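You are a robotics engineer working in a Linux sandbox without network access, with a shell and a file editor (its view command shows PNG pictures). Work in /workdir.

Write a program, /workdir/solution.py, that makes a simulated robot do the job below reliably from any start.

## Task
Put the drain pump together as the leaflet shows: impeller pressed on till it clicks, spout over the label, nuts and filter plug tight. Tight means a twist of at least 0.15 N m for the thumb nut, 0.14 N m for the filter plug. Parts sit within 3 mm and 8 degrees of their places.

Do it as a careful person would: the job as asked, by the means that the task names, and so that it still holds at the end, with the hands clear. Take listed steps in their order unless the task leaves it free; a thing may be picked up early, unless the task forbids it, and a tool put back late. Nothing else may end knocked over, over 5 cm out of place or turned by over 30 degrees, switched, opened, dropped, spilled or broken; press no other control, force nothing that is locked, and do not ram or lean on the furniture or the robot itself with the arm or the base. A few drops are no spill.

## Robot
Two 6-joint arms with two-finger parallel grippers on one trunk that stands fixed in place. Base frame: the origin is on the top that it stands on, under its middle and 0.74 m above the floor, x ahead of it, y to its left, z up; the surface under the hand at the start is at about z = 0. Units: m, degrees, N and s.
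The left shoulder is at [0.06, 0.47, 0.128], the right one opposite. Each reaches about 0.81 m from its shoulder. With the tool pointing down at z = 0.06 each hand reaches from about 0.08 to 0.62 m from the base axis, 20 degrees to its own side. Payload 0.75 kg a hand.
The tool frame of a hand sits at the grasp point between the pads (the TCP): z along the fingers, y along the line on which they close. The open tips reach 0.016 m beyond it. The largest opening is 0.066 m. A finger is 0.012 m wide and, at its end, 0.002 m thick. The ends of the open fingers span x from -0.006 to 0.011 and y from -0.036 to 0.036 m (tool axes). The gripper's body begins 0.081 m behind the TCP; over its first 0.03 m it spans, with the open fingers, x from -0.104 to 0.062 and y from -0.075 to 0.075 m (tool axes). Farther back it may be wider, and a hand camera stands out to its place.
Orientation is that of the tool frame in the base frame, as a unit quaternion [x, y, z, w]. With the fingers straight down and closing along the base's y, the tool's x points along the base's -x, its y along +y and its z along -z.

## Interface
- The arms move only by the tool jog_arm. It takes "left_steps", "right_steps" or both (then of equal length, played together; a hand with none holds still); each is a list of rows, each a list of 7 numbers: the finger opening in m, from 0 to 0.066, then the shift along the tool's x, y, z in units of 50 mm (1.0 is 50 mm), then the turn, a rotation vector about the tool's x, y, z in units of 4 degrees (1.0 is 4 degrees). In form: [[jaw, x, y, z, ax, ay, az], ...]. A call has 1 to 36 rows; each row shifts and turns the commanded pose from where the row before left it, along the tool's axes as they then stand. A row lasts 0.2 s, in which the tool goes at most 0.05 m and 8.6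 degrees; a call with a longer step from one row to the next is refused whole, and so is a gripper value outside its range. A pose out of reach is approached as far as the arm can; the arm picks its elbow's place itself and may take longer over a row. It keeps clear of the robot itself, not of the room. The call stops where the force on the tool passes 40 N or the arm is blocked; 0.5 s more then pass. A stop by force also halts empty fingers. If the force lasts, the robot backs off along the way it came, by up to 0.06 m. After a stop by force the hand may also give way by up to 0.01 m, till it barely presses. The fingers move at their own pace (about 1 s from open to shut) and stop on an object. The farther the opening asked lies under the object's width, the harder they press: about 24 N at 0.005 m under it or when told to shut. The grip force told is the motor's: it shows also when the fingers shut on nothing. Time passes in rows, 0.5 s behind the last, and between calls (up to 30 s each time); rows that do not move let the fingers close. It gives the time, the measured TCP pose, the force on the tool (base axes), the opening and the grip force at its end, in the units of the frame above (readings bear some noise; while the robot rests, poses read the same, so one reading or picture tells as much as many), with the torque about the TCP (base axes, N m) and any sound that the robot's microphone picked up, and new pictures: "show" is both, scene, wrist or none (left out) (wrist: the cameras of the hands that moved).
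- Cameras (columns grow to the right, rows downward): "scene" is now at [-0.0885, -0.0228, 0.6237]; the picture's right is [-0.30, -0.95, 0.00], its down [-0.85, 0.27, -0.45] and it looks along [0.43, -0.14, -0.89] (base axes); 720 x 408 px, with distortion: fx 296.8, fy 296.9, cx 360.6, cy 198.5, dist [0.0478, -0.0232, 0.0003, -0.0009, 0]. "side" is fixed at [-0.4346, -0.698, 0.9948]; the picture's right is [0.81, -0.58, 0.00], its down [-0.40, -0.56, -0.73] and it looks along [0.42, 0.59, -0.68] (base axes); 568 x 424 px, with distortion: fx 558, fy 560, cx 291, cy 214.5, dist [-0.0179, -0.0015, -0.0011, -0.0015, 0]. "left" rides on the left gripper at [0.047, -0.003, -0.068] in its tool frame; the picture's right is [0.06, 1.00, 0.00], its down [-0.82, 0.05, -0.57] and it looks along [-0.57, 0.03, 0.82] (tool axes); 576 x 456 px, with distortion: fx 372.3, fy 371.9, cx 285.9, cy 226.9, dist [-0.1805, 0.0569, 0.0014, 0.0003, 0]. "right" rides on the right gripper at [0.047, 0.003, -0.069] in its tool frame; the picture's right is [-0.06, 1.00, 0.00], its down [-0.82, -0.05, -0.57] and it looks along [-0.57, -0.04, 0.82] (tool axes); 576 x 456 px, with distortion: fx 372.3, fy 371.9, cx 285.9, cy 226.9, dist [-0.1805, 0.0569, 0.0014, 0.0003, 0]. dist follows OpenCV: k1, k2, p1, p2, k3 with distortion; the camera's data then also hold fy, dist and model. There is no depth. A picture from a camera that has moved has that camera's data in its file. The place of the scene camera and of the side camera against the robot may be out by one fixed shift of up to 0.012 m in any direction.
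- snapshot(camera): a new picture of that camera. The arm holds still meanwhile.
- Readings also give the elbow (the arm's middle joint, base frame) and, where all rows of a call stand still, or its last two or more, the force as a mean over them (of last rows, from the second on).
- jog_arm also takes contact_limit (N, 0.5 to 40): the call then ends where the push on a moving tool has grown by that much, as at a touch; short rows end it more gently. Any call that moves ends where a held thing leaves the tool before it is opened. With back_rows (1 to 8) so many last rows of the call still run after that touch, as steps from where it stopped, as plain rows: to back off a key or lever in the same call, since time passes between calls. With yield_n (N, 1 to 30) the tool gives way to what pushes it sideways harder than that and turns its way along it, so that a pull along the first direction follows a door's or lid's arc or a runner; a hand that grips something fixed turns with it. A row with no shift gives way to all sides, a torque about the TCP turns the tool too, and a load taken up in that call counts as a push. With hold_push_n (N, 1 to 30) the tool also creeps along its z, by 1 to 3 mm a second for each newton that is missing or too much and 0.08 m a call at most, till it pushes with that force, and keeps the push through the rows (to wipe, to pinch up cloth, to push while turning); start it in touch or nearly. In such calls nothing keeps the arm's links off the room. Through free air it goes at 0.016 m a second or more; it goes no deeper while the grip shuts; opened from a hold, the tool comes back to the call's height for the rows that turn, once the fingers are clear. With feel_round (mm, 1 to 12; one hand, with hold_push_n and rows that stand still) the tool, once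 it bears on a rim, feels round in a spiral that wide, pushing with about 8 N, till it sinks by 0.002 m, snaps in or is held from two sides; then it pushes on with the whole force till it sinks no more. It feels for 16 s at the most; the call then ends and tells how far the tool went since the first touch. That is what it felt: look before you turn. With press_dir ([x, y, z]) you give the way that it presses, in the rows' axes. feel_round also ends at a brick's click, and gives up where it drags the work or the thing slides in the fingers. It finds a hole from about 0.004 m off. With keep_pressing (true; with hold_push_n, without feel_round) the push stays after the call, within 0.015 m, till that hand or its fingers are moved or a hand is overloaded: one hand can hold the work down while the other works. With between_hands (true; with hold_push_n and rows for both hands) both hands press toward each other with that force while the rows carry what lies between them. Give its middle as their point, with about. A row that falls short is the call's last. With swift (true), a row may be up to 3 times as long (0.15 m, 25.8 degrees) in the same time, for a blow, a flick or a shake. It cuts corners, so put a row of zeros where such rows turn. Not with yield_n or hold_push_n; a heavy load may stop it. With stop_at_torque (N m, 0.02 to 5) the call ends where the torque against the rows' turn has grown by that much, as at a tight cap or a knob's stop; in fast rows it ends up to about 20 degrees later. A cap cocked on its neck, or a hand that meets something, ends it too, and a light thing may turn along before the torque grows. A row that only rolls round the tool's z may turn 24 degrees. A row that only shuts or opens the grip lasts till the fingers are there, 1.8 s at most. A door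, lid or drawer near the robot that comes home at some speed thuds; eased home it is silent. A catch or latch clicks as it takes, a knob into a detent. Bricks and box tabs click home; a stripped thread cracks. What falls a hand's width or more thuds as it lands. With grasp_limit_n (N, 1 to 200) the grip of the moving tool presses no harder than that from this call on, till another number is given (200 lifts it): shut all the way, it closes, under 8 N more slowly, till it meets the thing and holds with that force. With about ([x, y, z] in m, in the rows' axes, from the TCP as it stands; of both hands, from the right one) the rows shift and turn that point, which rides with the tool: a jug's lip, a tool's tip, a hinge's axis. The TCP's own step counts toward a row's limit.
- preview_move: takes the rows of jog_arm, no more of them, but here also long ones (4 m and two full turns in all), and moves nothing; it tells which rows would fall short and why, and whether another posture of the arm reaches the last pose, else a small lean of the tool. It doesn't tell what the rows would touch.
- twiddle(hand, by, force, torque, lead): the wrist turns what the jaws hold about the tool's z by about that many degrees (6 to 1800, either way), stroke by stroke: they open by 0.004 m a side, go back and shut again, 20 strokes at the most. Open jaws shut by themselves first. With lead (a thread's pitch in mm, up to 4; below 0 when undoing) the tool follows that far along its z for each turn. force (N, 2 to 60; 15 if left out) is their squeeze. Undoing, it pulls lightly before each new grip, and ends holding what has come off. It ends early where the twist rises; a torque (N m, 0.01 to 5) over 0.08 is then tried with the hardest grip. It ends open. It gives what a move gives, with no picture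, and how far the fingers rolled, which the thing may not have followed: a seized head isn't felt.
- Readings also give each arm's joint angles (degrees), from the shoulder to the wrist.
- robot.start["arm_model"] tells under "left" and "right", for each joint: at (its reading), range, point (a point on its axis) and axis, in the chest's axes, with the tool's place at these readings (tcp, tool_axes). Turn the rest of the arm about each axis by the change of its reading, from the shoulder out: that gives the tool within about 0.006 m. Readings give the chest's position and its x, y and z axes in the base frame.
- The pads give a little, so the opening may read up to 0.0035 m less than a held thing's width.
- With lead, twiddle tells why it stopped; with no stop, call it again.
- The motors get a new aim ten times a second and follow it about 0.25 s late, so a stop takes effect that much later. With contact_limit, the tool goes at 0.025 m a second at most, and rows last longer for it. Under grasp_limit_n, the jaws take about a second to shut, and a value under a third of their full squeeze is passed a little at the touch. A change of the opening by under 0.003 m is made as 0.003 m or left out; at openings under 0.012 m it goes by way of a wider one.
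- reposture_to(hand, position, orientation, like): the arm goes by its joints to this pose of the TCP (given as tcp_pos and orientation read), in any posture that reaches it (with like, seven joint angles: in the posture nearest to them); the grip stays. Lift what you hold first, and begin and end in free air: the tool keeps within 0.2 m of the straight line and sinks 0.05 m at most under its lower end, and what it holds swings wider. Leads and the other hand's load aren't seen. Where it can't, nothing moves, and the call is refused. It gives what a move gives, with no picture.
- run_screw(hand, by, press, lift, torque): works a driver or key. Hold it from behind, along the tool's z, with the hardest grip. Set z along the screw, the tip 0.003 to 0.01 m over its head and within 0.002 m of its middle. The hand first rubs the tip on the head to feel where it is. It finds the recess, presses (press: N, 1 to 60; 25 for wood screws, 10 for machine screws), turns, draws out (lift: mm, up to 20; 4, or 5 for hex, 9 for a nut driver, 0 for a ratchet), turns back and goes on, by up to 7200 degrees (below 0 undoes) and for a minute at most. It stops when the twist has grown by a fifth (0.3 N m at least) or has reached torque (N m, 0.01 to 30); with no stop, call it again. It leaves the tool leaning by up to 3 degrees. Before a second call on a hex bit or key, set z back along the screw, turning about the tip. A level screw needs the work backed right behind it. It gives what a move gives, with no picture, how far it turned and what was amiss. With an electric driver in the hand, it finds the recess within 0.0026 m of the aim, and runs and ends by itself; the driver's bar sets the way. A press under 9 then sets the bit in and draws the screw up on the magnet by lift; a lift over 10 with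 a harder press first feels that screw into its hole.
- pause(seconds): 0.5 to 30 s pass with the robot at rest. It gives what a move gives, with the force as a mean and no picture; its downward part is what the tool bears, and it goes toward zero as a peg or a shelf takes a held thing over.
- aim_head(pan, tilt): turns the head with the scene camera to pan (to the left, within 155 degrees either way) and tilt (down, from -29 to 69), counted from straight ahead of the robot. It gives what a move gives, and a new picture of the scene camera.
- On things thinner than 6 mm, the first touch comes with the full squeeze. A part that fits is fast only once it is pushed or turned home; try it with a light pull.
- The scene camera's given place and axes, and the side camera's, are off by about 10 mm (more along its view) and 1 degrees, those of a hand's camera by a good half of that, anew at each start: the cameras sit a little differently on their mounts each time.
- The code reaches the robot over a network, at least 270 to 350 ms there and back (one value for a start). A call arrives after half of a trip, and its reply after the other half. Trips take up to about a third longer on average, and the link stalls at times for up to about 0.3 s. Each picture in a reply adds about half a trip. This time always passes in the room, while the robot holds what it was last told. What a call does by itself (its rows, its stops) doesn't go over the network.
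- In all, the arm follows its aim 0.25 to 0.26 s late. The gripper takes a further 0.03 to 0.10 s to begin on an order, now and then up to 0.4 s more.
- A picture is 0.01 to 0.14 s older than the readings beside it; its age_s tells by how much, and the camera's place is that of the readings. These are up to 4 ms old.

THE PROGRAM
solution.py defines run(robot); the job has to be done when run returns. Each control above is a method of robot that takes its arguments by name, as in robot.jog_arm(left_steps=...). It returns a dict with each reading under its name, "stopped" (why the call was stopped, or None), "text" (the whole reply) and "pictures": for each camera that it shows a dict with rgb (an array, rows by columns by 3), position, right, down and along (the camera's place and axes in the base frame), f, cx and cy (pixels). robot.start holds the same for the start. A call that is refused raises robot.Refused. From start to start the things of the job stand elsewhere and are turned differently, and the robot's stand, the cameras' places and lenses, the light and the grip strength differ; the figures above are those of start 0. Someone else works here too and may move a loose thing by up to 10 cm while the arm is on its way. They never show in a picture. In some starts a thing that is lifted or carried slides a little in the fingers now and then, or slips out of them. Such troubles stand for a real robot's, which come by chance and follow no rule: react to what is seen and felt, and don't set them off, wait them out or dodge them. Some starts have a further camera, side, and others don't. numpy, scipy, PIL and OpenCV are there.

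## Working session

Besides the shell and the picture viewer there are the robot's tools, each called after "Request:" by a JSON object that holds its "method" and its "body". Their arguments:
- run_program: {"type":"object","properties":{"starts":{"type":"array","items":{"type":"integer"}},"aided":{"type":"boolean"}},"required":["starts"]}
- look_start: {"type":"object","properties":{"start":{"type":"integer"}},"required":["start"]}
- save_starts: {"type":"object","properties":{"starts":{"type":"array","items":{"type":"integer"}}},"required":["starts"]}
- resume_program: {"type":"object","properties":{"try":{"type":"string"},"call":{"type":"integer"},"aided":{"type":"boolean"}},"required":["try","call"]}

Start 0 reads:
t: 0.0
left_tcp_pos: [0.3438, 0.2386, 0.2504]
left_orientation: [0.0, 1.0, 0.004, -0.005]
left_contact_force: [0.5, 0.6, -0.4]
left_wrist_torque: [0.0, -0.02, -0.03]
left_grip_width: 0.066
left_gripper_force: 0.1
left_joint angles: [39.2, 1.9, 0.0, 83.5, 0.0, 95.3, 39.1]
left_elbow: [0.114, 0.426, 0.426]
right_tcp_pos: [0.3528, -0.0346, 0.2254]
right_orientation: [-0.001, 1.0, -0.006, -0.004]
right_contact_force: [-0.5, -0.5, -0.5]
right_wrist_torque: [-0.01, 0.01, 0.01]
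right_grip_width: 0.066
right_gripper_force: 0.2
right_joint angles: [56.1, 47.8, 0.0, 14.5, 0.1, 118.6, 56.0]
right_elbow: [0.206, -0.2519, 0.286]
chest position: [0.0002, -0.0001, 0.128]
chest axes: [[1.0, 0.0, 0.0], [0.0, 1.0, 0.0], [0.0, 0.0, 1.0]]
head pan, tilt: [-17.7, 63.3]
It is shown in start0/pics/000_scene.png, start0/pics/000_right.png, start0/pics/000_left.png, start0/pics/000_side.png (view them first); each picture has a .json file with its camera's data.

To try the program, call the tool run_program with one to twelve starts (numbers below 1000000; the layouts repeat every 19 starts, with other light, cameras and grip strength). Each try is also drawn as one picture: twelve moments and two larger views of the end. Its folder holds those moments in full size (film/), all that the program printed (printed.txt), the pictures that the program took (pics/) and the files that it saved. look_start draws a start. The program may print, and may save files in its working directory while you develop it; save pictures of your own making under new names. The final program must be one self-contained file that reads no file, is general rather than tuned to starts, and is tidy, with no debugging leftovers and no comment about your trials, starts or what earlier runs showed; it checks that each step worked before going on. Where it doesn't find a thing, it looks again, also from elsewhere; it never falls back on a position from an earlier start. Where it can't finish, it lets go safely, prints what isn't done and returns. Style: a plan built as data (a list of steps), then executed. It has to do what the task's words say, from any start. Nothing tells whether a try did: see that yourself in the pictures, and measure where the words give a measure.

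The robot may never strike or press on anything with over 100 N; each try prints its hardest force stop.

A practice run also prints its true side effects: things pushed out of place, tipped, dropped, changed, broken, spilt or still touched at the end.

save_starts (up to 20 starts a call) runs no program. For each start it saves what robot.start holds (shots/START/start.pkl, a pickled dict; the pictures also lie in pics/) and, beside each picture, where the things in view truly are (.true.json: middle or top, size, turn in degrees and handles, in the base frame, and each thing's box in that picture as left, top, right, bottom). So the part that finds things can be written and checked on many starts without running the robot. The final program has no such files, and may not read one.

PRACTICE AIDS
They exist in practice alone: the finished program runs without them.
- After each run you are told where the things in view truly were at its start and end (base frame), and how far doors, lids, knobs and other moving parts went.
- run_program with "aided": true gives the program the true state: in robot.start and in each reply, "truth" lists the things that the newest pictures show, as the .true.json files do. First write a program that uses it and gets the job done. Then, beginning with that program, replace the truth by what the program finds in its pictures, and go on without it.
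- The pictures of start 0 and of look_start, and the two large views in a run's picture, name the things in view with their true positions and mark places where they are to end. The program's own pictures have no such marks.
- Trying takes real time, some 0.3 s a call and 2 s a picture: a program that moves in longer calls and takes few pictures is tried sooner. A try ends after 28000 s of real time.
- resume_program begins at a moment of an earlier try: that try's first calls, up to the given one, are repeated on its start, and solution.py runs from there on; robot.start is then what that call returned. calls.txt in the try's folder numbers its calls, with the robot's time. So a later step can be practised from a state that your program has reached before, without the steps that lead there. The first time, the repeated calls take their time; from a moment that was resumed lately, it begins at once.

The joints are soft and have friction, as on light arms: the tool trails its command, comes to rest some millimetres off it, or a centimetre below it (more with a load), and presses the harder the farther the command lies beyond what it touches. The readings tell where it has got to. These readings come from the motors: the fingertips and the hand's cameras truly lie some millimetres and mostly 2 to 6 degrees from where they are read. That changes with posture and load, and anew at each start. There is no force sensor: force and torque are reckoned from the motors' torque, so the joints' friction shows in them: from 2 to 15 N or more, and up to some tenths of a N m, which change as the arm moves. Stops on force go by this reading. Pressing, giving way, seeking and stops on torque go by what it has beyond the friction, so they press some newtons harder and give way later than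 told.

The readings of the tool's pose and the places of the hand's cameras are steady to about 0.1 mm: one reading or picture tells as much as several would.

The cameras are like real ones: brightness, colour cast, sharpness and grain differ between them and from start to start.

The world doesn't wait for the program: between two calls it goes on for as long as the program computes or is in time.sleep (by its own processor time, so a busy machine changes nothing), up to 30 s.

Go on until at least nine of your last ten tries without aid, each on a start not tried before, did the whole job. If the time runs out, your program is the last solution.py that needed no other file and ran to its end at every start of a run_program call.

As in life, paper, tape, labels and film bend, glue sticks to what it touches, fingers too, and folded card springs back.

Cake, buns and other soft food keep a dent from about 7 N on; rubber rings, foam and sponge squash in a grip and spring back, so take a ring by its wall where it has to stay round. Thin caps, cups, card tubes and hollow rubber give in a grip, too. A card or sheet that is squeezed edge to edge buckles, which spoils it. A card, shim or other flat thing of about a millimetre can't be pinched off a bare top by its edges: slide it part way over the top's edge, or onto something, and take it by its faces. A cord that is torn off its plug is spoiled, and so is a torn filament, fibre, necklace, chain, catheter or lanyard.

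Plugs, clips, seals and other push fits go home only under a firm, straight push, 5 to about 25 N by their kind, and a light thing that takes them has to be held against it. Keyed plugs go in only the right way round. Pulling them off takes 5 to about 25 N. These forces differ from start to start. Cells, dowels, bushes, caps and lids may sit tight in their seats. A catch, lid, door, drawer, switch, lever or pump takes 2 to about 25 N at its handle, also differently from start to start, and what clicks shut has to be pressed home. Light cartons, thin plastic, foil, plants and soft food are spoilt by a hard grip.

```bash
cd /workdir; ls -laR . | head -50; for f in start0/pics/*.json; do echo $f; cat $f; echo; done; nproc; free -g; python3 -c "import cv2, scipy, numpy; print(cv2.__version__, scipy.__version__, numpy.__version__)"
```

```text
.:
total 16
drwxr-xr-x  4 agent agent 4096 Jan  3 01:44 .
drwxr-xr-x 22 root  root  4096 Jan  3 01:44 ..
drwxr-xr-x  2 agent agent 4096 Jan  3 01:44 pics
drwxr-xr-x  3 agent agent 4096 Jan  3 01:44 start0

./pics:
total 8
drwxr-xr-x 2 agent agent 4096 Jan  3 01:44 .
drwxr-xr-x 4 agent agent 4096 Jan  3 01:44 ..

./start0:
total 12
drwxr-xr-x 3 agent agent 4096 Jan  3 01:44 .
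drwxr-xr-x 4 agent agent 4096 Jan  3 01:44 ..
drwxr-xr-x 2 agent agent 4096 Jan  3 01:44 pics

./start0/pics:
total 1628
drwxr-xr-x 2 agent agent   4096 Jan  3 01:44 .
drwxr-xr-x 3 agent agent   4096 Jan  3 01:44 ..
-rw-r--r-- 1 agent agent    276 Jan  1  1970 000_left.json
-rw-r--r-- 1 agent agent 399263 Jan  1  1970 000_left.png
-rw-r--r-- 1 agent agent    279 Jan  1  1970 000_right.json
-rw-r--r-- 1 agent agent 343633 Jan  1  1970 000_right.png
-rw-r--r-- 1 agent agent    280 Jan  1  1970 000_scene.json
-rw-r--r-- 1 agent agent 481532 Jan  1  1970 000_scene.png
-rw-r--r-- 1 agent agent    278 Jan  1  1970 000_side.json
-rw-r--r-- 1 agent agent 410939 Jan  1  1970 000_side.png
start0/pics/000_left.json
{"position": [0.2981, 0.2347, 0.3196], "right": [-0.0576, 0.9983, 0.0073], "down": [0.8223, 0.0434, 0.5674], "along": [0.5661, 0.0387, -0.8234], "f": 372.3, "cx": 285.9, "cy": 226.9, "fy": 371.9, "dist": [-0.1805, 0.0569, 0.0014, 0.0003, 0], "model": "radial", "age_s": 0.122}
start0/pics/000_right.json
{"position": [0.3046, -0.0306, 0.2938], "right": [0.0594, 0.9981, -0.0148], "down": [0.8224, -0.0405, 0.5675], "along": [0.5658, -0.0459, -0.8233], "f": 372.3, "cx": 285.9, "cy": 226.9, "fy": 371.9, "dist": [-0.1805, 0.0569, 0.0014, 0.0003, 0], "model": "radial", "age_s": 0.114}
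start0/pics/000_scene.json
{"position": [-0.0885, -0.0228, 0.6237], "right": [-0.3039, -0.9527, 0.0], "down": [-0.8509, 0.2714, -0.4497], "along": [0.4285, -0.1367, -0.8932], "f": 296.8, "cx": 360.6, "cy": 198.5, "fy": 296.9, "dist": [0.0478, -0.0232, 0.0003, -0.0009, 0], "model": "radial", "age_s": 0.103}
start0/pics/000_side.json
{"position": [-0.4346, -0.698, 0.9948], "right": [0.8124, -0.5831, 0.0], "down": [-0.3991, -0.5562, -0.729], "along": [0.425, 0.5922, -0.6846], "f": 558.0, "cx": 291.0, "cy": 214.5, "fy": 560.0, "dist": [-0.0179, -0.0015, -0.0011, -0.0015, 0], "model": "radial", "age_s": 0.111}
2
               total        used        free      shared  buff/cache   available
Mem:               3           0           3           0           0           3
Swap:              0           0           0
4.12.0 1.16.1 2.3.5
```

View /workdir/start0/pics/000_scene.png

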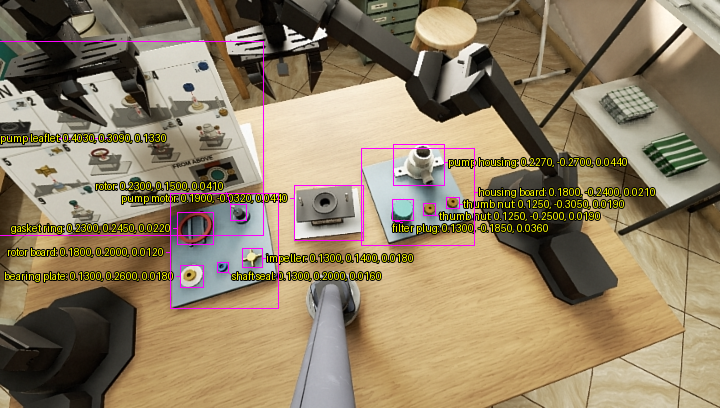

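View /workdir/start0/pics/000_right.png

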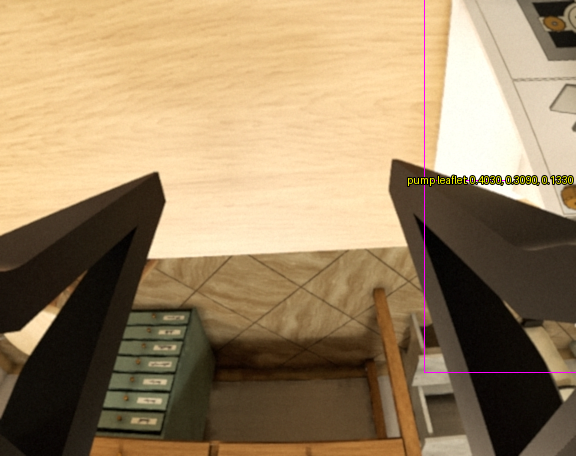

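View /workdir/start0/pics/000_left.png

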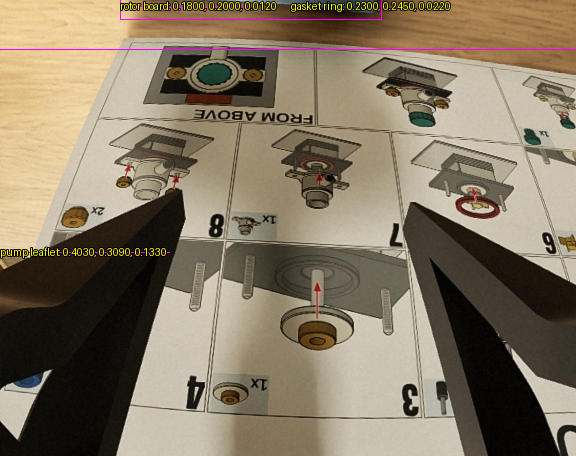

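View /workdir/start0/pics/000_side.png

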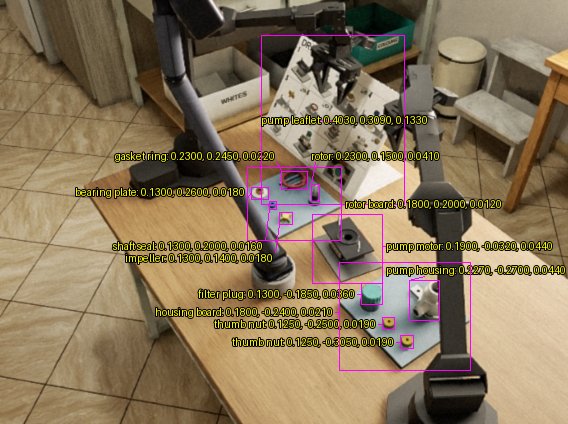

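Request:
{"method": "save_starts", "body": {"starts": [0,1,2,3,4,5,6,7,8,9,10,11,12,13,14,15,16,17,18]}}

```text
shots/0: start.pkl, pics/000_scene.true.json, pics/000_right.true.json, pics/000_left.true.json, pics/000_side.true.json
shots/1: start.pkl, pics/000_scene.true.json, pics/000_right.true.json, pics/000_left.true.json, pics/000_side.true.json
shots/2: start.pkl, pics/000_scene.true.json, pics/000_right.true.json, pics/000_left.true.json, pics/000_side.true.json
shots/3: start.pkl, pics/000_scene.true.json, pics/000_right.true.json, pics/000_left.true.json, pics/000_side.true.json
shots/4: start.pkl, pics/000_scene.true.json, pics/000_right.true.json, pics/000_left.true.json, pics/000_side.true.json
shots/5: start.pkl, pics/000_scene.true.json, pics/000_right.true.json, pics/000_left.true.json, pics/000_side.true.json
shots/6: start.pkl, pics/000_scene.true.json, pics/000_right.true.json, pics/000_left.true.json, pics/000_side.true.json
shots/7: start.pkl, pics/000_scene.true.json, pics/000_right.true.json, pics/000_left.true.json, pics/000_side.true.json
shots/8: start.pkl, pics/000_scene.true.json, pics/000_right.true.json, pics/000_left.true.json, pics/000_side.true.json
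shots/9: start.pkl, pics/000_scene.true.json, pics/000_right.true.json, pics/000_left.true.json, pics/000_side.true.json
shots/10: start.pkl, pics/000_scene.true.json, pics/000_right.true.json, pics/000_left.true.json, pics/000_side.true.json
shots/11: start.pkl, pics/000_scene.true.json, pics/000_right.true.json, pics/000_left.true.json, pics/000_side.true.json
shots/12: start.pkl, pics/000_scene.true.json, pics/000_right.true.json, pics/000_left.true.json, pics/000_side.true.json
shots/13: start.pkl, pics/000_scene.true.json, pics/000_right.true.json, pics/000_left.true.json, pics/000_side.true.json
shots/14: start.pkl, pics/000_scene.true.json, pics/000_right.true.json, pics/000_left.true.json, pics/000_side.true.json
shots/15: start.pkl, pics/000_scene.true.json, pics/000_right.true.json, pics/000_left.true.json, pics/000_side.true.json
shots/16: start.pkl, pics/000_scene.true.json, pics/000_right.true.json, pics/000_left.true.json, pics/000_side.true.json
shots/17: start.pkl, pics/000_scene.true.json, pics/000_right.true.json, pics/000_left.true.json, pics/000_side.true.json
shots/18: start.pkl, pics/000_scene.true.json, pics/000_right.true.json, pics/000_left.true.json, pics/000_side.true.json
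```

```bash
cd /workdir; ls -R shots/0; cat shots/0/pics/000_scene.true.json; echo; cat shots/0/pics/000_side.true.json; python3 -c "
import pickle
d=pickle.load(open('shots/0/start.pkl','rb'))
for k,v in d.items():
    if k=='pictures':
        for c,p in v.items(): print(c,{kk:(vv if kk!='rgb' else vv.shape) for kk,vv in p.items()})
    else: print(k,':',v)
"
```

```text
shots/0:
pics
start.pkl

shots/0/pics:
000_left.json
000_left.png
000_left.true.json
000_right.json
000_right.png
000_right.true.json
000_scene.json
000_scene.png
000_scene.true.json
000_side.json
000_side.png
000_side.true.json
{"time_s": 0.0, "things": [{"name": "pump motor", "centre": [0.19, -0.032, 0.044], "size": [0.15, 0.11, 0.087], "yaw": -101.0, "tilt": 0, "foot_top_z": [0.0, 0.087], "box": [294, 185, 363, 240]}, {"name": "rotor", "centre": [0.23, 0.15, 0.041], "size": [0.02, 0.02, 0.06], "yaw": -90.0, "tilt": 0, "foot_top_z": [0.011, 0.071], "box": [230, 204, 246, 220]}, {"name": "bearing plate", "centre": [0.13, 0.26, 0.018], "size": [0.043, 0.043, 0.013], "yaw": -90.0, "tilt": 0, "foot_top_z": [0.011, 0.024], "box": [180, 265, 203, 287]}, {"name": "shaft seal", "centre": [0.13, 0.2, 0.016], "size": [0.019, 0.019, 0.009], "yaw": -90.0, "tilt": 0, "foot_top_z": [0.011, 0.02], "box": [217, 262, 228, 272]}, {"name": "gasket ring", "centre": [0.23, 0.245, 0.022], "size": [0.069, 0.069, 0.006], "yaw": -90.0, "tilt": 0, "foot_top_z": [0.019, 0.025], "box": [177, 212, 213, 244]}, {"name": "pump housing", "centre": [0.227, -0.27, 0.044], "size": [0.124, 0.091, 0.066], "yaw": -90.0, "tilt": 0, "foot_top_z": [0.011, 0.077], "box": [393, 144, 444, 185]}, {"name": "impeller", "centre": [0.13, 0.14, 0.018], "size": [0.038, 0.038, 0.014], "yaw": -90.0, "tilt": 0, "foot_top_z": [0.011, 0.025], "box": [242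, 248, 262, 267]}, {"name": "thumb nut", "centre": [0.125, -0.25, 0.019], "size": [0.025, 0.025, 0.015], "yaw": 0.0, "tilt": 0, "foot_top_z": [0.011, 0.026], "box": [423, 203, 435, 215]}, {"name": "thumb nut", "centre": [0.125, -0.305, 0.019], "size": [0.025, 0.025, 0.015], "yaw": 0.0, "tilt": 0, "foot_top_z": [0.011, 0.026], "box": [446, 197, 459, 208]}, {"name": "filter plug", "centre": [0.13, -0.185, 0.036], "size": [0.044, 0.044, 0.042], "yaw": 0.0, "tilt": 0, "foot_top_z": [0.015, 0.057], "box": [392, 199, 413, 220]}, {"name": "pump leaflet", "centre": [0.403, 0.309, 0.133], "size": [0.42, 0.193, 0.265], "yaw": -89.0, "tilt": 0, "foot_top_z": [0.0, 0.265], "box": [-15, 41, 263, 235]}, {"name": "rotor board", "centre": [0.18, 0.2, 0.012], "size": [0.2, 0.2, 0.023], "yaw": -90.0, "tilt": 0, "foot_top_z": [0.0, 0.023], "box": [170, 193, 278, 308]}, {"name": "housing board", "centre": [0.18, -0.24, 0.021], "size": [0.2, 0.2, 0.041], "yaw": -90.0, "tilt": 0, "foot_top_z": [0.0, 0.041], "box": [361, 148, 474, 245]}]}
{"time_s": 0.0, "things": [{"name": "pump motor", "centre": [0.19, -0.032, 0.044], "size": [0.15, 0.11, 0.087], "yaw": -101.0, "tilt": 0, "foot_top_z": [0.0, 0.087], "box": [312, 214, 382, 283]}, {"name": "rotor", "centre": [0.23, 0.15, 0.041], "size": [0.02, 0.02, 0.06], "yaw": -90.0, "tilt": 0, "foot_top_z": [0.011, 0.071], "box": [311, 184, 319, 201]}, {"name": "bearing plate", "centre": [0.13, 0.26, 0.018], "size": [0.043, 0.043, 0.013], "yaw": -90.0, "tilt": 0, "foot_top_z": [0.011, 0.024], "box": [251, 187, 268, 199]}, {"name": "shaft seal", "centre": [0.13, 0.2, 0.016], "size": [0.019, 0.019, 0.009], "yaw": -90.0, "tilt": 0, "foot_top_z": [0.011, 0.02], "box": [269, 201, 276, 209]}, {"name": "gasket ring", "centre": [0.23, 0.245, 0.022], "size": [0.069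, 0.069, 0.006], "yaw": -90.0, "tilt": 0, "foot_top_z": [0.019, 0.025], "box": [281, 171, 307, 189]}, {"name": "pump housing", "centre": [0.227, -0.27, 0.044], "size": [0.124, 0.091, 0.066], "yaw": -90.0, "tilt": 0, "foot_top_z": [0.011, 0.077], "box": [409, 280, 439, 320]}, {"name": "impeller", "centre": [0.13, 0.14, 0.018], "size": [0.038, 0.038, 0.014], "yaw": -90.0, "tilt": 0, "foot_top_z": [0.011, 0.025], "box": [279, 212, 292, 224]}, {"name": "thumb nut", "centre": [0.125, -0.25, 0.019], "size": [0.025, 0.025, 0.015], "yaw": 0.0, "tilt": 0, "foot_top_z": [0.011, 0.026], "box": [382, 317, 394, 329]}, {"name": "thumb nut", "centre": [0.125, -0.305, 0.019], "size": [0.025, 0.025, 0.015], "yaw": 0.0, "tilt": 0, "foot_top_z": [0.011, 0.026], "box": [400, 335, 413, 348]}, {"name": "filter plug", "centre": [0.13, -0.185, 0.036], "size": [0.044, 0.044, 0.042], "yaw": 0.0, "tilt": 0, "foot_top_z": [0.015, 0.057], "box": [361, 283, 382, 304]}, {"name": "pump leaflet", "centre": [0.403, 0.309, 0.133], "size": [0.42, 0.193, 0.265], "yaw": -89.0, "tilt": 0, "foot_top_z": [0.0, 0.265], "box": [261, 35, 404, 204]}, {"name": "rotor board", "centre": [0.18, 0.2, 0.012], "size": [0.2, 0.2, 0.023], "yaw": -90.0, "tilt": 0, "foot_top_z": [0.0, 0.023], "box": [247, 167, 341, 240]}, {"name": "housing board", "centre": [0.18, -0.24, 0.021], "size": [0.2, 0.2, 0.041], "yaw": -90.0, "tilt": 0, "foot_top_z": [0.0, 0.041], "box": [339, 262, 470, 370]}]}stopped : None
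text : t: 0.0
left_tcp_pos: [0.3438, 0.2386, 0.2504]
left_orientation: [0.0, 1.0, 0.004, -0.005]
left_contact_force: [0.5, 0.6, -0.4]
left_wrist_torque: [0.0, -0.02, -0.03]
left_grip_width: 0.066
left_gripper_force: 0.1
left_joint angles: [39.2, 1.9, 0.0, 83.5, 0.0, 95.3, 39.1]
left_elbow: [0.114, 0.426, 0.426]
right_tcp_pos: [0.3528, -0.0346, 0.2254]
right_orientation: [-0.001, 1.0, -0.006, -0.004]
right_contact_force: [-0.5, -0.5, -0.5]
right_wrist_torque: [-0.01, 0.01, 0.01]
right_grip_width: 0.066
right_gripper_force: 0.2
right_joint angles: [56.1, 47.8, 0.0, 14.5, 0.1, 118.6, 56.0]
right_elbow: [0.206, -0.2519, 0.286]
chest position: [0.0002, -0.0001, 0.128]
chest axes: [[1.0, 0.0, 0.0], [0.0, 1.0, 0.0], [0.0, 0.0, 1.0]]
head pan, tilt: [-17.7, 63.3]
t : 0.0
left_tcp_pos : [0.3438, 0.2386, 0.2504]
left_orientation : [0.0, 1.0, 0.004, -0.005]
left_contact_force : [0.5, 0.6, -0.4]
left_wrist_torque : [0.0, -0.02, -0.03]
left_grip_width : 0.066
left_gripper_force : 0.1
left_joint angles : [39.2, 1.9, 0.0, 83.5, 0.0, 95.3, 39.1]
left_elbow : [0.114, 0.426, 0.426]
right_tcp_pos : [0.3528, -0.0346, 0.2254]
right_orientation : [-0.001, 1.0, -0.006, -0.004]
right_contact_force : [-0.5, -0.5, -0.5]
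right_wrist_torque : [-0.01, 0.01, 0.01]
right_grip_width : 0.066
right_gripper_force : 0.2
right_joint angles : [56.1, 47.8, 0.0, 14.5, 0.1, 118.6, 56.0]
right_elbow : [0.206, -0.2519, 0.286]
chest position : [0.0002, -0.0001, 0.128]
chest axes : [[1.0, 0.0, 0.0], [0.0, 1.0, 0.0], [0.0, 0.0, 1.0]]
head pan, tilt : [-17.7, 63.3]
scene {'position': array([-0.0885, -0.0228,  0.6237]), 'right': array([-0.3039, -0.9527,  0.    ]), 'down': array([-0.8509,  0.2714, -0.4497]), 'along': array([ 0.4285, -0.1367, -0.8932]), 'f': 296.8, 'cx': 360.6, 'cy': 198.5, 'fy': 296.9, 'dist': array([ 0.0478, -0.0232,  0.0003, -0.0009,  0.    ]), 'model': 'radial', 'age_s': 0.103, 'rgb': (408, 720, 3)}
right {'position': array([ 0.3046, -0.0306,  0.2938]), 'right': array([ 0.0594,  0.9981, -0.0148]), 'down': array([ 0.8224, -0.0405,  0.5675]), 'along': array([ 0.5658, -0.0459, -0.8233]), 'f': 372.3, 'cx': 285.9, 'cy': 226.9, 'fy': 371.9, 'dist': array([-0.1805,  0.0569,  0.0014,  0.0003,  0.    ]), 'model': 'radial', 'age_s': 0.114, 'rgb': (456, 576, 3)}
left {'position': array([0.2981, 0.2347, 0.3196]), 'right': array([-0.0576,  0.9983,  0.0073]), 'down': array([0.8223, 0.0434, 0.5674]), 'along': array([ 0.5661,  0.0387, -0.8234]), 'f': 372.3, 'cx': 285.9, 'cy': 226.9, 'fy': 371.9, 'dist': array([-0.1805,  0.0569,  0.0014,  0.0003,  0.    ]), 'model': 'radial', 'age_s': 0.122, 'rgb': (456, 576, 3)}
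side {'position': array([-0.4346, -0.698 ,  0.9948]), 'right': array([ 0.8124, -0.5831,  0.    ]), 'down': array([-0.3991, -0.5562, -0.729 ]), 'along': array([ 0.425 ,  0.5922, -0.6846]), 'f': 558.0, 'cx': 291.0, 'cy': 214.5, 'fy': 560.0, 'dist': array([-0.0179, -0.0015, -0.0011, -0.0015,  0.    ]), 'model': 'radial', 'age_s': 0.111, 'rgb': (424, 568, 3)}
arm_model : {'left': {'at': [39.18, 1.89, 0.01, 83.5, 0.04, 95.31, 39.1], 'range': [[-175.0, 175.0], [-104.0, 70.0], [0.0, 0.0], [2.0, 178.0], [-175.0, 175.0], [-105.0, 126.0], [-175.0, 175.0]], 'point': [[0.06, 0.47, -0.048], [0.06, 0.47, 0.0], [0.06, 0.47, 0.0], [0.1138, 0.4261, 0.2979], [0.2684, 0.3002, 0.314], [0.3456, 0.2372, 0.322], [0.3446, 0.238, 0.2173]], 'axis': [[0.0, 0.0, -1.0], [0.6318, 0.7751, 0.0], [0.0, 0.0, 0.0], [0.6318, 0.7751, 0.0], [-0.7726, 0.6297, -0.0804], [0.6318, 0.7751, -0.0006], [0.0099, -0.0072, 0.9999]], 'slides': [False, False, False, False, False, False, False], 'tcp': [0.3437, 0.2387, 0.1223], 'tool_axes': [[-1.0, 0.0007, 0.0091], [0.0008, 1.0, 0.0072], [-0.0091, 0.0072, -0.9999]]}, 'right': {'at': [56.08, 47.78, 0.0, 14.53, 0.06, 118.63, 55.98], 'range': [[-175.0, 175.0], [-104.0, 70.0], [0.0, 0.0], [2.0, 178.0], [-175.0, 175.0], [-105.0, 126.0], [-175.0, 175.0]], 'point': [[0.06, -0.47, -0.048], [0.06, -0.47, 0.0], [0.06, -0.47, 0.0], [0.2063, -0.2524, 0.1575], [0.3051, -0.1055, 0.2505], [0.3545, -0.032, 0.2969], [0.3535, -0.0334, 0.1922]], 'axis': [[0.0, 0.0, 1.0], [-0.8298, 0.558, 0.0], [0.0, 0.0, 0.0], [-0.8298, 0.558, 0.0], [0.4941, 0.7348, 0.4647], [-0.8301, 0.5576, 0.001], [-0.0099, -0.0131, -0.9999]], 'slides': [False, False, False, False, False, False, False], 'tcp': [0.3526, -0.0346, 0.0972], 'tool_axes': [[-1.0, -0.0014, 0.0092], [-0.0015, 0.9999, -0.0131], [-0.0092, -0.0131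, -0.9999]]}}
```

```bash
cd /workdir; python3 -c "
import json,pickle,glob
for s in range(19):
    th={}
    for f in glob.glob(f'shots/{s}/pics/*.true.json'):
        for t in json.load(open(f))['things']:
            th[(t['name'],tuple(t['centre']))]=t
    d=pickle.load(open(f'shots/{s}/start.pkl','rb'))
    print('START',s,d['left_tcp_pos'],d['right_tcp_pos'],d['head pan, tilt'],d['chest position'],d['pictures']['scene']['position'],d['pictures']['scene']['f'],d['pictures']['scene']['rgb'].shape,d['pictures']['left']['f'],d['pictures']['left']['rgb'].shape, list(d['pictures']))
    for k in sorted(th): 
        t=th[k]; print('   ',t['name'],t['centre'],t['size'],t['yaw'],t['foot_top_z'])
" | head -150
```

```text
START 0 [0.3438, 0.2386, 0.2504] [0.3528, -0.0346, 0.2254] [-17.7, 63.3] [0.0002, -0.0001, 0.128] [-0.0885 -0.0228  0.6237] 296.8 (408, 720, 3) 372.3 (456, 576, 3) ['scene', 'right', 'left', 'side']
    bearing plate [0.13, 0.26, 0.018] [0.043, 0.043, 0.013] -90.0 [0.011, 0.024]
    filter plug [0.13, -0.185, 0.036] [0.044, 0.044, 0.042] 0.0 [0.015, 0.057]
    gasket ring [0.23, 0.245, 0.022] [0.069, 0.069, 0.006] -90.0 [0.019, 0.025]
    housing board [0.18, -0.24, 0.021] [0.2, 0.2, 0.041] -90.0 [0.0, 0.041]
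    impeller [0.13, 0.14, 0.018] [0.038, 0.038, 0.014] -90.0 [0.011, 0.025]
    pump housing [0.227, -0.27, 0.044] [0.124, 0.091, 0.066] -90.0 [0.011, 0.077]
    pump leaflet [0.403, 0.309, 0.133] [0.42, 0.193, 0.265] -89.0 [0.0, 0.265]
    pump motor [0.19, -0.032, 0.044] [0.15, 0.11, 0.087] -101.0 [0.0, 0.087]
    rotor [0.23, 0.15, 0.041] [0.02, 0.02, 0.06] -90.0 [0.011, 0.071]
    rotor board [0.18, 0.2, 0.012] [0.2, 0.2, 0.023] -90.0 [0.0, 0.023]
    shaft seal [0.13, 0.2, 0.016] [0.019, 0.019, 0.009] -90.0 [0.011, 0.02]
    thumb nut [0.125, -0.305, 0.019] [0.025, 0.025, 0.015] 0.0 [0.011, 0.026]
    thumb nut [0.125, -0.25, 0.019] [0.025, 0.025, 0.015] 0.0 [0.011, 0.026]
START 1 [0.2804, 0.3109, 0.3359] [0.3954, -0.4693, 0.2042] [12.6, 68.8] [0.0002, -0.0001, 0.128] [-0.0959  0.0143  0.6169] 273.1 (408, 720, 3) 372.3 (456, 576, 3) ['scene', 'right', 'left', 'side']
    bearing plate [0.08, 0.31, 0.018] [0.043, 0.043, 0.013] -90.0 [0.011, 0.024]
    filter plug [0.094, -0.134, 0.036] [0.044, 0.044, 0.042] -2.0 [0.015, 0.057]
    gasket ring [0.18, 0.295, 0.022] [0.069, 0.069, 0.006] -90.0 [0.019, 0.025]
    housing board [0.142, -0.191, 0.021] [0.2, 0.2, 0.041] -92.0 [0.0, 0.041]
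    impeller [0.08, 0.19, 0.018] [0.038, 0.038, 0.014] -90.0 [0.011, 0.025]
    pump housing [0.188, -0.223, 0.044] [0.124, 0.091, 0.066] -92.0 [0.011, 0.077]
    pump leaflet [0.387, 0.336, 0.133] [0.42, 0.193, 0.265] -93.0 [0.0, 0.265]
    pump motor [0.127, 0.025, 0.044] [0.15, 0.11, 0.087] -101.0 [0.0, 0.087]
    rotor [0.18, 0.2, 0.041] [0.02, 0.02, 0.06] -90.0 [0.011, 0.071]
    rotor board [0.13, 0.25, 0.012] [0.2, 0.2, 0.023] -90.0 [0.0, 0.023]
    shaft seal [0.08, 0.25, 0.016] [0.019, 0.019, 0.009] -90.0 [0.011, 0.02]
    thumb nut [0.085, -0.254, 0.019] [0.025, 0.025, 0.015] -2.0 [0.011, 0.026]
    thumb nut [0.087, -0.199, 0.019] [0.025, 0.025, 0.015] -2.0 [0.011, 0.026]
START 2 [0.3152, 0.3304, 0.3402] [0.3951, -0.4696, 0.2038] [11.0, 68.8] [0.0, -0.0001, 0.1282] [-0.0955  0.0126  0.617 ] 266.5 (408, 720, 3) 372.3 (456, 576, 3) ['scene', 'right', 'left', 'side']
    bearing plate [0.08, 0.31, 0.018] [0.043, 0.043, 0.013] -90.0 [0.011, 0.024]
    filter plug [0.1, -0.128, 0.036] [0.044, 0.044, 0.042] -7.0 [0.015, 0.057]
    gasket ring [0.18, 0.295, 0.022] [0.069, 0.069, 0.006] -90.0 [0.019, 0.025]
    housing board [0.143, -0.189, 0.021] [0.2, 0.2, 0.041] -97.0 [0.0, 0.041]
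    impeller [0.08, 0.19, 0.018] [0.038, 0.038, 0.014] -90.0 [0.011, 0.025]
    pump housing [0.186, -0.224, 0.044] [0.124, 0.091, 0.066] -97.0 [0.011, 0.077]
    pump leaflet [0.367, 0.316, 0.133] [0.42, 0.193, 0.265] -96.0 [0.0, 0.265]
    pump motor [0.13, 0.036, 0.044] [0.15, 0.11, 0.087] -94.0 [0.0, 0.087]
    rotor [0.18, 0.2, 0.041] [0.02, 0.02, 0.06] -90.0 [0.011, 0.071]
    rotor board [0.13, 0.25, 0.012] [0.2, 0.2, 0.023] -90.0 [0.0, 0.023]
    shaft seal [0.08, 0.25, 0.016] [0.019, 0.019, 0.009] -90.0 [0.011, 0.02]
    thumb nut [0.08, -0.246, 0.019] [0.025, 0.025, 0.015] -7.0 [0.011, 0.026]
    thumb nut [0.087, -0.192, 0.019] [0.025, 0.025, 0.015] -7.0 [0.011, 0.026]
START 3 [0.2983, 0.357, 0.3231] [0.3956, -0.47, 0.2042] [13.4, 60.5] [-0.0001, 0.0002, 0.1281] [-0.0827  0.0185  0.6274] 328.6 (408, 720, 3) 372.3 (456, 576, 3) ['scene', 'right', 'left', 'side']
    bearing plate [0.23, 0.31, 0.018] [0.043, 0.043, 0.013] -90.0 [0.011, 0.024]
    filter plug [0.242, -0.135, 0.036] [0.044, 0.044, 0.042] 0.0 [0.015, 0.057]
    gasket ring [0.33, 0.295, 0.022] [0.069, 0.069, 0.006] -90.0 [0.019, 0.025]
    housing board [0.292, -0.19, 0.021] [0.2, 0.2, 0.041] -90.0 [0.0, 0.041]
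    impeller [0.23, 0.19, 0.018] [0.038, 0.038, 0.014] -90.0 [0.011, 0.025]
    pump housing [0.339, -0.22, 0.044] [0.124, 0.091, 0.066] -90.0 [0.011, 0.077]
    pump leaflet [0.496, 0.403, 0.133] [0.42, 0.193, 0.265] -90.0 [0.0, 0.265]
    pump motor [0.241, 0.032, 0.044] [0.15, 0.11, 0.087] -70.0 [0.0, 0.087]
    rotor [0.33, 0.2, 0.041] [0.02, 0.02, 0.06] -90.0 [0.011, 0.071]
    rotor board [0.28, 0.25, 0.012] [0.2, 0.2, 0.023] -90.0 [0.0, 0.023]
    shaft seal [0.23, 0.25, 0.016] [0.019, 0.019, 0.009] -90.0 [0.011, 0.02]
    thumb nut [0.237, -0.255, 0.019] [0.025, 0.025, 0.015] 0.0 [0.011, 0.026]
    thumb nut [0.237, -0.2, 0.019] [0.025, 0.025, 0.015] 0.0 [0.011, 0.026]
START 4 [0.3162, 0.447, 0.2749] [0.3953, -0.4705, 0.2045] [5.8, 68.3] [0.0003, -0.0001, 0.1281] [-0.0939  0.0068  0.6175] 341.2 (408, 720, 3) 372.3 (456, 576, 3) ['scene', 'right', 'left', 'side']
    bearing plate [0.18, 0.31, 0.018] [0.043, 0.043, 0.013] -90.0 [0.011, 0.024]
    filter plug [0.186, -0.128, 0.036] [0.044, 0.044, 0.042] -1.0 [0.015, 0.057]
    gasket ring [0.28, 0.295, 0.022] [0.069, 0.069, 0.006] -90.0 [0.019, 0.025]
    housing board [0.235, -0.184, 0.021] [0.2, 0.2, 0.041] -91.0 [0.0, 0.041]
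    impeller [0.18, 0.19, 0.018] [0.038, 0.038, 0.014] -90.0 [0.011, 0.025]
    pump housing [0.281, -0.215, 0.044] [0.124, 0.091, 0.066] -91.0 [0.011, 0.077]
    pump leaflet [0.464, 0.383, 0.133] [0.42, 0.193, 0.265] -91.0 [0.0, 0.265]
    pump motor [0.194, 0.039, 0.044] [0.15, 0.11, 0.087] -72.0 [0.0, 0.087]
    rotor [0.28, 0.2, 0.041] [0.02, 0.02, 0.06] -90.0 [0.011, 0.071]
    rotor board [0.23, 0.25, 0.012] [0.2, 0.2, 0.023] -90.0 [0.0, 0.023]
    shaft seal [0.18, 0.25, 0.016] [0.019, 0.019, 0.009] -90.0 [0.011, 0.02]
    thumb nut [0.179, -0.248, 0.019] [0.025, 0.025, 0.015] -1.0 [0.011, 0.026]
    thumb nut [0.18, -0.193, 0.019] [0.025, 0.025, 0.015] -1.0 [0.011, 0.026]
START 5 [0.3137, 0.2781, 0.3084] [0.3949, -0.4694, 0.2041] [-1.2, 58.5] [-0.0001, 0.0001, 0.1278] [-0.0774 -0.0017  0.6303] 268.8 (408, 720, 3) 372.3 (456, 576, 3) ['scene', 'right', 'left', 'side']
    bearing plate [0.224, 0.304, 0.018] [0.043, 0.043, 0.013] -87.0 [0.011, 0.024]
    filter plug [0.23, -0.135, 0.036] [0.044, 0.044, 0.042] 0.0 [0.015, 0.057]
    gasket ring [0.325, 0.294, 0.022] [0.069, 0.069, 0.006] -87.0 [0.019, 0.025]
    housing board [0.28, -0.19, 0.021] [0.2, 0.2, 0.041] -90.0 [0.0, 0.041]
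    impeller [0.23, 0.184, 0.018] [0.038, 0.038, 0.014] -87.0 [0.011, 0.025]
    pump housing [0.327, -0.22, 0.044] [0.124, 0.091, 0.066] -90.0 [0.011, 0.077]
    pump leaflet [0.508, 0.398, 0.133] [0.42, 0.193, 0.265] -93.0 [0.0, 0.265]
    pump motor [0.284, 0.02, 0.044] [0.15, 0.11, 0.087] -97.0 [0.0, 0.087]
    rotor [0.33, 0.199, 0.041] [0.02, 0.02, 0.06] -87.0 [0.011, 0.071]
    rotor board [0.277, 0.246, 0.012] [0.2, 0.2, 0.023] -87.0 [0.0, 0.023]
    shaft seal [0.227, 0.244, 0.016] [0.019, 0.019, 0.009] -87.0 [0.011, 0.02]
    thumb nut [0.225, -0.255, 0.019] [0.025, 0.025, 0.015] 0.0 [0.011, 0.026]
    thumb nut [0.225, -0.2, 0.019] [0.025, 0.025, 0.015] 0.0 [0.011, 0.026]
START 6 [0.2886, 0.3947, 0.3429] [0.3958, -0.4701, 0.2041] [4.9, 68.3] [-0.0001, 0.0, 0.1279] [-0.0937  0.0057  0.6175] 270.6 (408, 720, 3) 372.3 (456, 576, 3) ['scene', 'right', 'left', 'side']
    bearing plate [0.08, 0.31, 0.018] [0.043, 0.043, 0.013] -90.0 [0.011, 0.024]
    filter plug [0.101, -0.123, 0.036] [0.044, 0.044, 0.042] -3.0 [0.015, 0.057]
    gasket ring [0.18, 0.295, 0.022] [0.069, 0.069, 0.006] -90.0 [0.019, 0.025]
    housing board [0.148, -0.18, 0.021] [0.2, 0.2, 0.041] -93.0 [0.0, 0.041]
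    impeller [0.08, 0.19, 0.018] [0.038, 0.038, 0.014] -90.0 [0.011, 0.025]
    pump housing [0.194, -0.213, 0.044] [0.124, 0.091, 0.066] -93.0 [0.011, 0.077]
    pump leaflet [0.364, 0.336, 0.133] [0.42, 0.193, 0.265] -93.0 [0.0, 0.265]
    pump motor [0.138, 0.023, 0.044] [0.15, 0.11, 0.087] -83.0 [0.0, 0.087]
    rotor [0.18, 0.2, 0.041] [0.02, 0.02, 0.06] -90.0 [0.011, 0.071]
    rotor board [0.13, 0.25, 0.012] [0.2, 0.2, 0.023] -90.0 [0.0, 0.023]
    shaft seal [0.08, 0.25, 0.016] [0.019, 0.019, 0.009] -90.0 [0.011, 0.02]
    thumb nut [0.09, -0.242, 0.019] [0.025, 0.025, 0.015] -3.0 [0.011, 0.026]
    thumb nut [0.093, -0.187, 0.019] [0.025, 0.025, 0.015] -3.0 [0.011, 0.026]
START 7 [0.3535, 0.3312, 0.2283] [0.3495, -0.0614, 0.2263] [-2.4, 60.3] [-0.0001, 0.0001, 0.1281] [-0.0804 -0.0033  0.6276] 293.9 (408, 720, 3) 372.3 (456, 576, 3) ['scene', 'right', 'left', 'side']
    bearing plate [0.13, 0.26, 0.018] [0.043, 0.043, 0.013] -90.0 [0.011, 0.024]
    filter plug [0.141, -0.183, 0.036] [0.044, 0.044, 0.042] 4.0 [0.015, 0.057]
    gasket ring [0.23, 0.245, 0.022] [0.069, 0.069, 0.006] -90.0 [0.019, 0.025]
    housing board [0.195, -0.235, 0.021] [0.2, 0.2, 0.041] -86.0 [0.0, 0.041]
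    impeller [0.13, 0.14, 0.018] [0.038, 0.038, 0.014] -90.0 [0.011, 0.025]
    pump housing [0.244, -0.261, 0.044] [0.124, 0.091, 0.066] -86.0 [0.011, 0.077]
    pump leaflet [0.407, 0.34, 0.133] [0.42, 0.193, 0.265] -90.0 [0.0, 0.265]
    pump motor [0.193, 0.0, 0.044] [0.15, 0.11, 0.087] -96.0 [0.0, 0.087]
    rotor [0.23, 0.15, 0.041] [0.02, 0.02, 0.06] -90.0 [0.011, 0.071]
    rotor board [0.18, 0.2, 0.012] [0.2, 0.2, 0.023] -90.0 [0.0, 0.023]
    shaft seal [0.13, 0.2, 0.016] [0.019, 0.019, 0.009] -90.0 [0.011, 0.02]
    thumb nut [0.141, -0.248, 0.019] [0.025, 0.025, 0.015] 4.0 [0.011, 0.026]
    thumb nut [0.145, -0.303, 0.019] [0.025, 0.025, 0.015] 4.0 [0.011, 0.026]
START 8 [0.393, 0.3899, 0.2879] [0.3522, -0.0407, 0.2257] [5.9, 66.9] [0.0001, -0.0001, 0.1278] [-0.0914  0.0071  0.6191] 336.1 (408, 720, 3) 372.3 (456, 576, 3) ['scene', 'right', 'left', 'side']
    bearing plate [0.222, 0.301, 0.018] [0.043, 0.043, 0.013] -87.0 [0.011, 0.024]
    filter plug [0.238, -0.139, 0.036] [0.044, 0.044, 0.042] 4.0 [0.015, 0.057]
    gasket ring [0.322, 0.292, 0.022] [0.069, 0.069, 0.006] -87.0 [0.019, 0.025]
    housing board [0.292, -0.19, 0.021] [0.2, 0.2, 0.041] -86.0 [0.0, 0.041]
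    impeller [0.228, 0.181, 0.018] [0.038, 0.038, 0.014] -87.0 [0.011, 0.025]
    pump housing [0.341, -0.217, 0.044] [0.124, 0.091, 0.066] -86.0 [0.011, 0.077]
    pump leaflet [0.5, 0.397, 0.133] [0.42, 0.193, 0.265] -89.0 [0.0, 0.265]
    pump motor [0.258, 0.023, 0.044] [0.15, 0.11, 0.087] -80.0 [0.0, 0.087]
    rotor [0.328, 0.197, 0.041] [0.02, 0.02, 0.06] -87.0 [0.011, 0.071]
    rotor board [0.275, 0.244, 0.012] [0.2, 0.2, 0.023] -87.0 [0.0, 0.023]
    shaft seal [0.225, 0.241, 0.016] [0.019, 0.019, 0.009] -87.0 [0.011, 0.02]
    thumb nut [0.238, -0.204, 0.019] [0.025, 0.025, 0.015] 4.0 [0.011, 0.026]
    thumb nut [0.241, -0.259, 0.019] [0.025, 0.025, 0.015] 4.0 [0.011, 0.026]
START 9 [0.3209, 0.3631, 0.255] [0.3956, -0.47, 0.2038] [-8.5, 68.8] [-0.0, 0.0002, 0.1279] [-0.095  -0.0097  0.6169] 272.0 (408, 720, 3) 372.3 (456, 576, 3) ['scene', 'right', 'left', 'side']
    bearing plate [0.08, 0.31, 0.018] [0.043, 0.043, 0.013] -90.0 [0.011, 0.024]
    filter plug [0.08, -0.135, 0.036] [0.044, 0.044, 0.042] 0.0 [0.015, 0.057]
    gasket ring [0.18, 0.295, 0.022] [0.069, 0.069, 0.006] -90.0 [0.019, 0.025]
    housing board [0.13, -0.19, 0.021] [0.2, 0.2, 0.041] -90.0 [0.0, 0.041]
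    impeller [0.08, 0.19, 0.018] [0.038, 0.038, 0.014] -90.0 [0.011, 0.025]
    pump housing [0.177, -0.22, 0.044] [0.124, 0.091, 0.066] -90.0 [0.011, 0.077]
    pump leaflet [0.365, 0.345, 0.133] [0.42, 0.193, 0.265] -86.0 [0.0, 0.265]
    pump motor [0.134, 0.025, 0.044] [0.15, 0.11, 0.087] -106.0 [0.0, 0.087]
    rotor [0.18, 0.2, 0.041] [0.02, 0.02, 0.06] -90.0 [0.011, 0.071]
    rotor board [0.13, 0.25, 0.012] [0.2, 0.2, 0.023] -90.0 [0.0, 0.023]
    shaft seal [0.08, 0.25, 0.016] [0.019, 0.019, 0.009] -90.0 [0.011, 0.02]
    thumb nut [0.075, -0.255, 0.019] [0.025, 0.025, 0.015] 0.0 [0.011, 0.026]
    thumb nut [0.075, -0.2, 0.019] [0.025, 0.025, 0.015] 0.0 [0.011, 0.026]
START 10 [0.3955, 0.4107, 0.2495] [0.2908, 0.0017, 0.2252] [15.1, 68.8] [-0.0001, -0.0, 0.128] [-0.0965  0.0171  0.6169] 291.6 (408, 720, 3) 372.3 (456, 576, 3) ['scene', 'right', 'left', 'side']
    bearing plate [0.08, 0.31, 0.018] [0.043, 0.043, 0.013] -90.0 [0.011, 0.024]
    filter plug [0.082, -0.13, 0.036] [0.044, 0.044, 0.042] -2.0 [0.015, 0.057]
    gasket ring [0.18, 0.295, 0.022] [0.069, 0.069, 0.006] -90.0 [0.019, 0.025]
    housing board [0.13, -0.187, 0.021] [0.2, 0.2, 0.041] -92.0 [0.0, 0.041]
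    impeller [0.08, 0.19, 0.018] [0.038, 0.038, 0.014] -90.0 [0.011, 0.025]
    pump housing [0.176, -0.219, 0.044] [0.124, 0.091, 0.066] -92.0 [0.011, 0.077]
    pump leaflet [0.381, 0.369, 0.133] [0.42, 0.193, 0.265] -92.0 [0.0, 0.265]
    pump motor [0.134, 0.02, 0.044] [0.15, 0.11, 0.087] -107.0 [0.0, 0.087]
    rotor [0.18, 0.2, 0.041] [0.02, 0.02, 0.06] -90.0 [0.011, 0.071]Exception ignored on flushing sys.stdout:
BrokenPipeError: [Errno 32] Broken pipe
```

```bash
cd /workdir; python3 -c "
from PIL import Image
ims=[Image.open(f'shots/{s}/pics/000_scene.png') for s in range(1,13)]
W=Image.new('RGB',(720*3,408*4))
for i,m in enumerate(ims): W.paste(m,(720*(i%3),408*(i//3)))
W.save('pics/m_scene.png')
"
```

```text
(no output)
```

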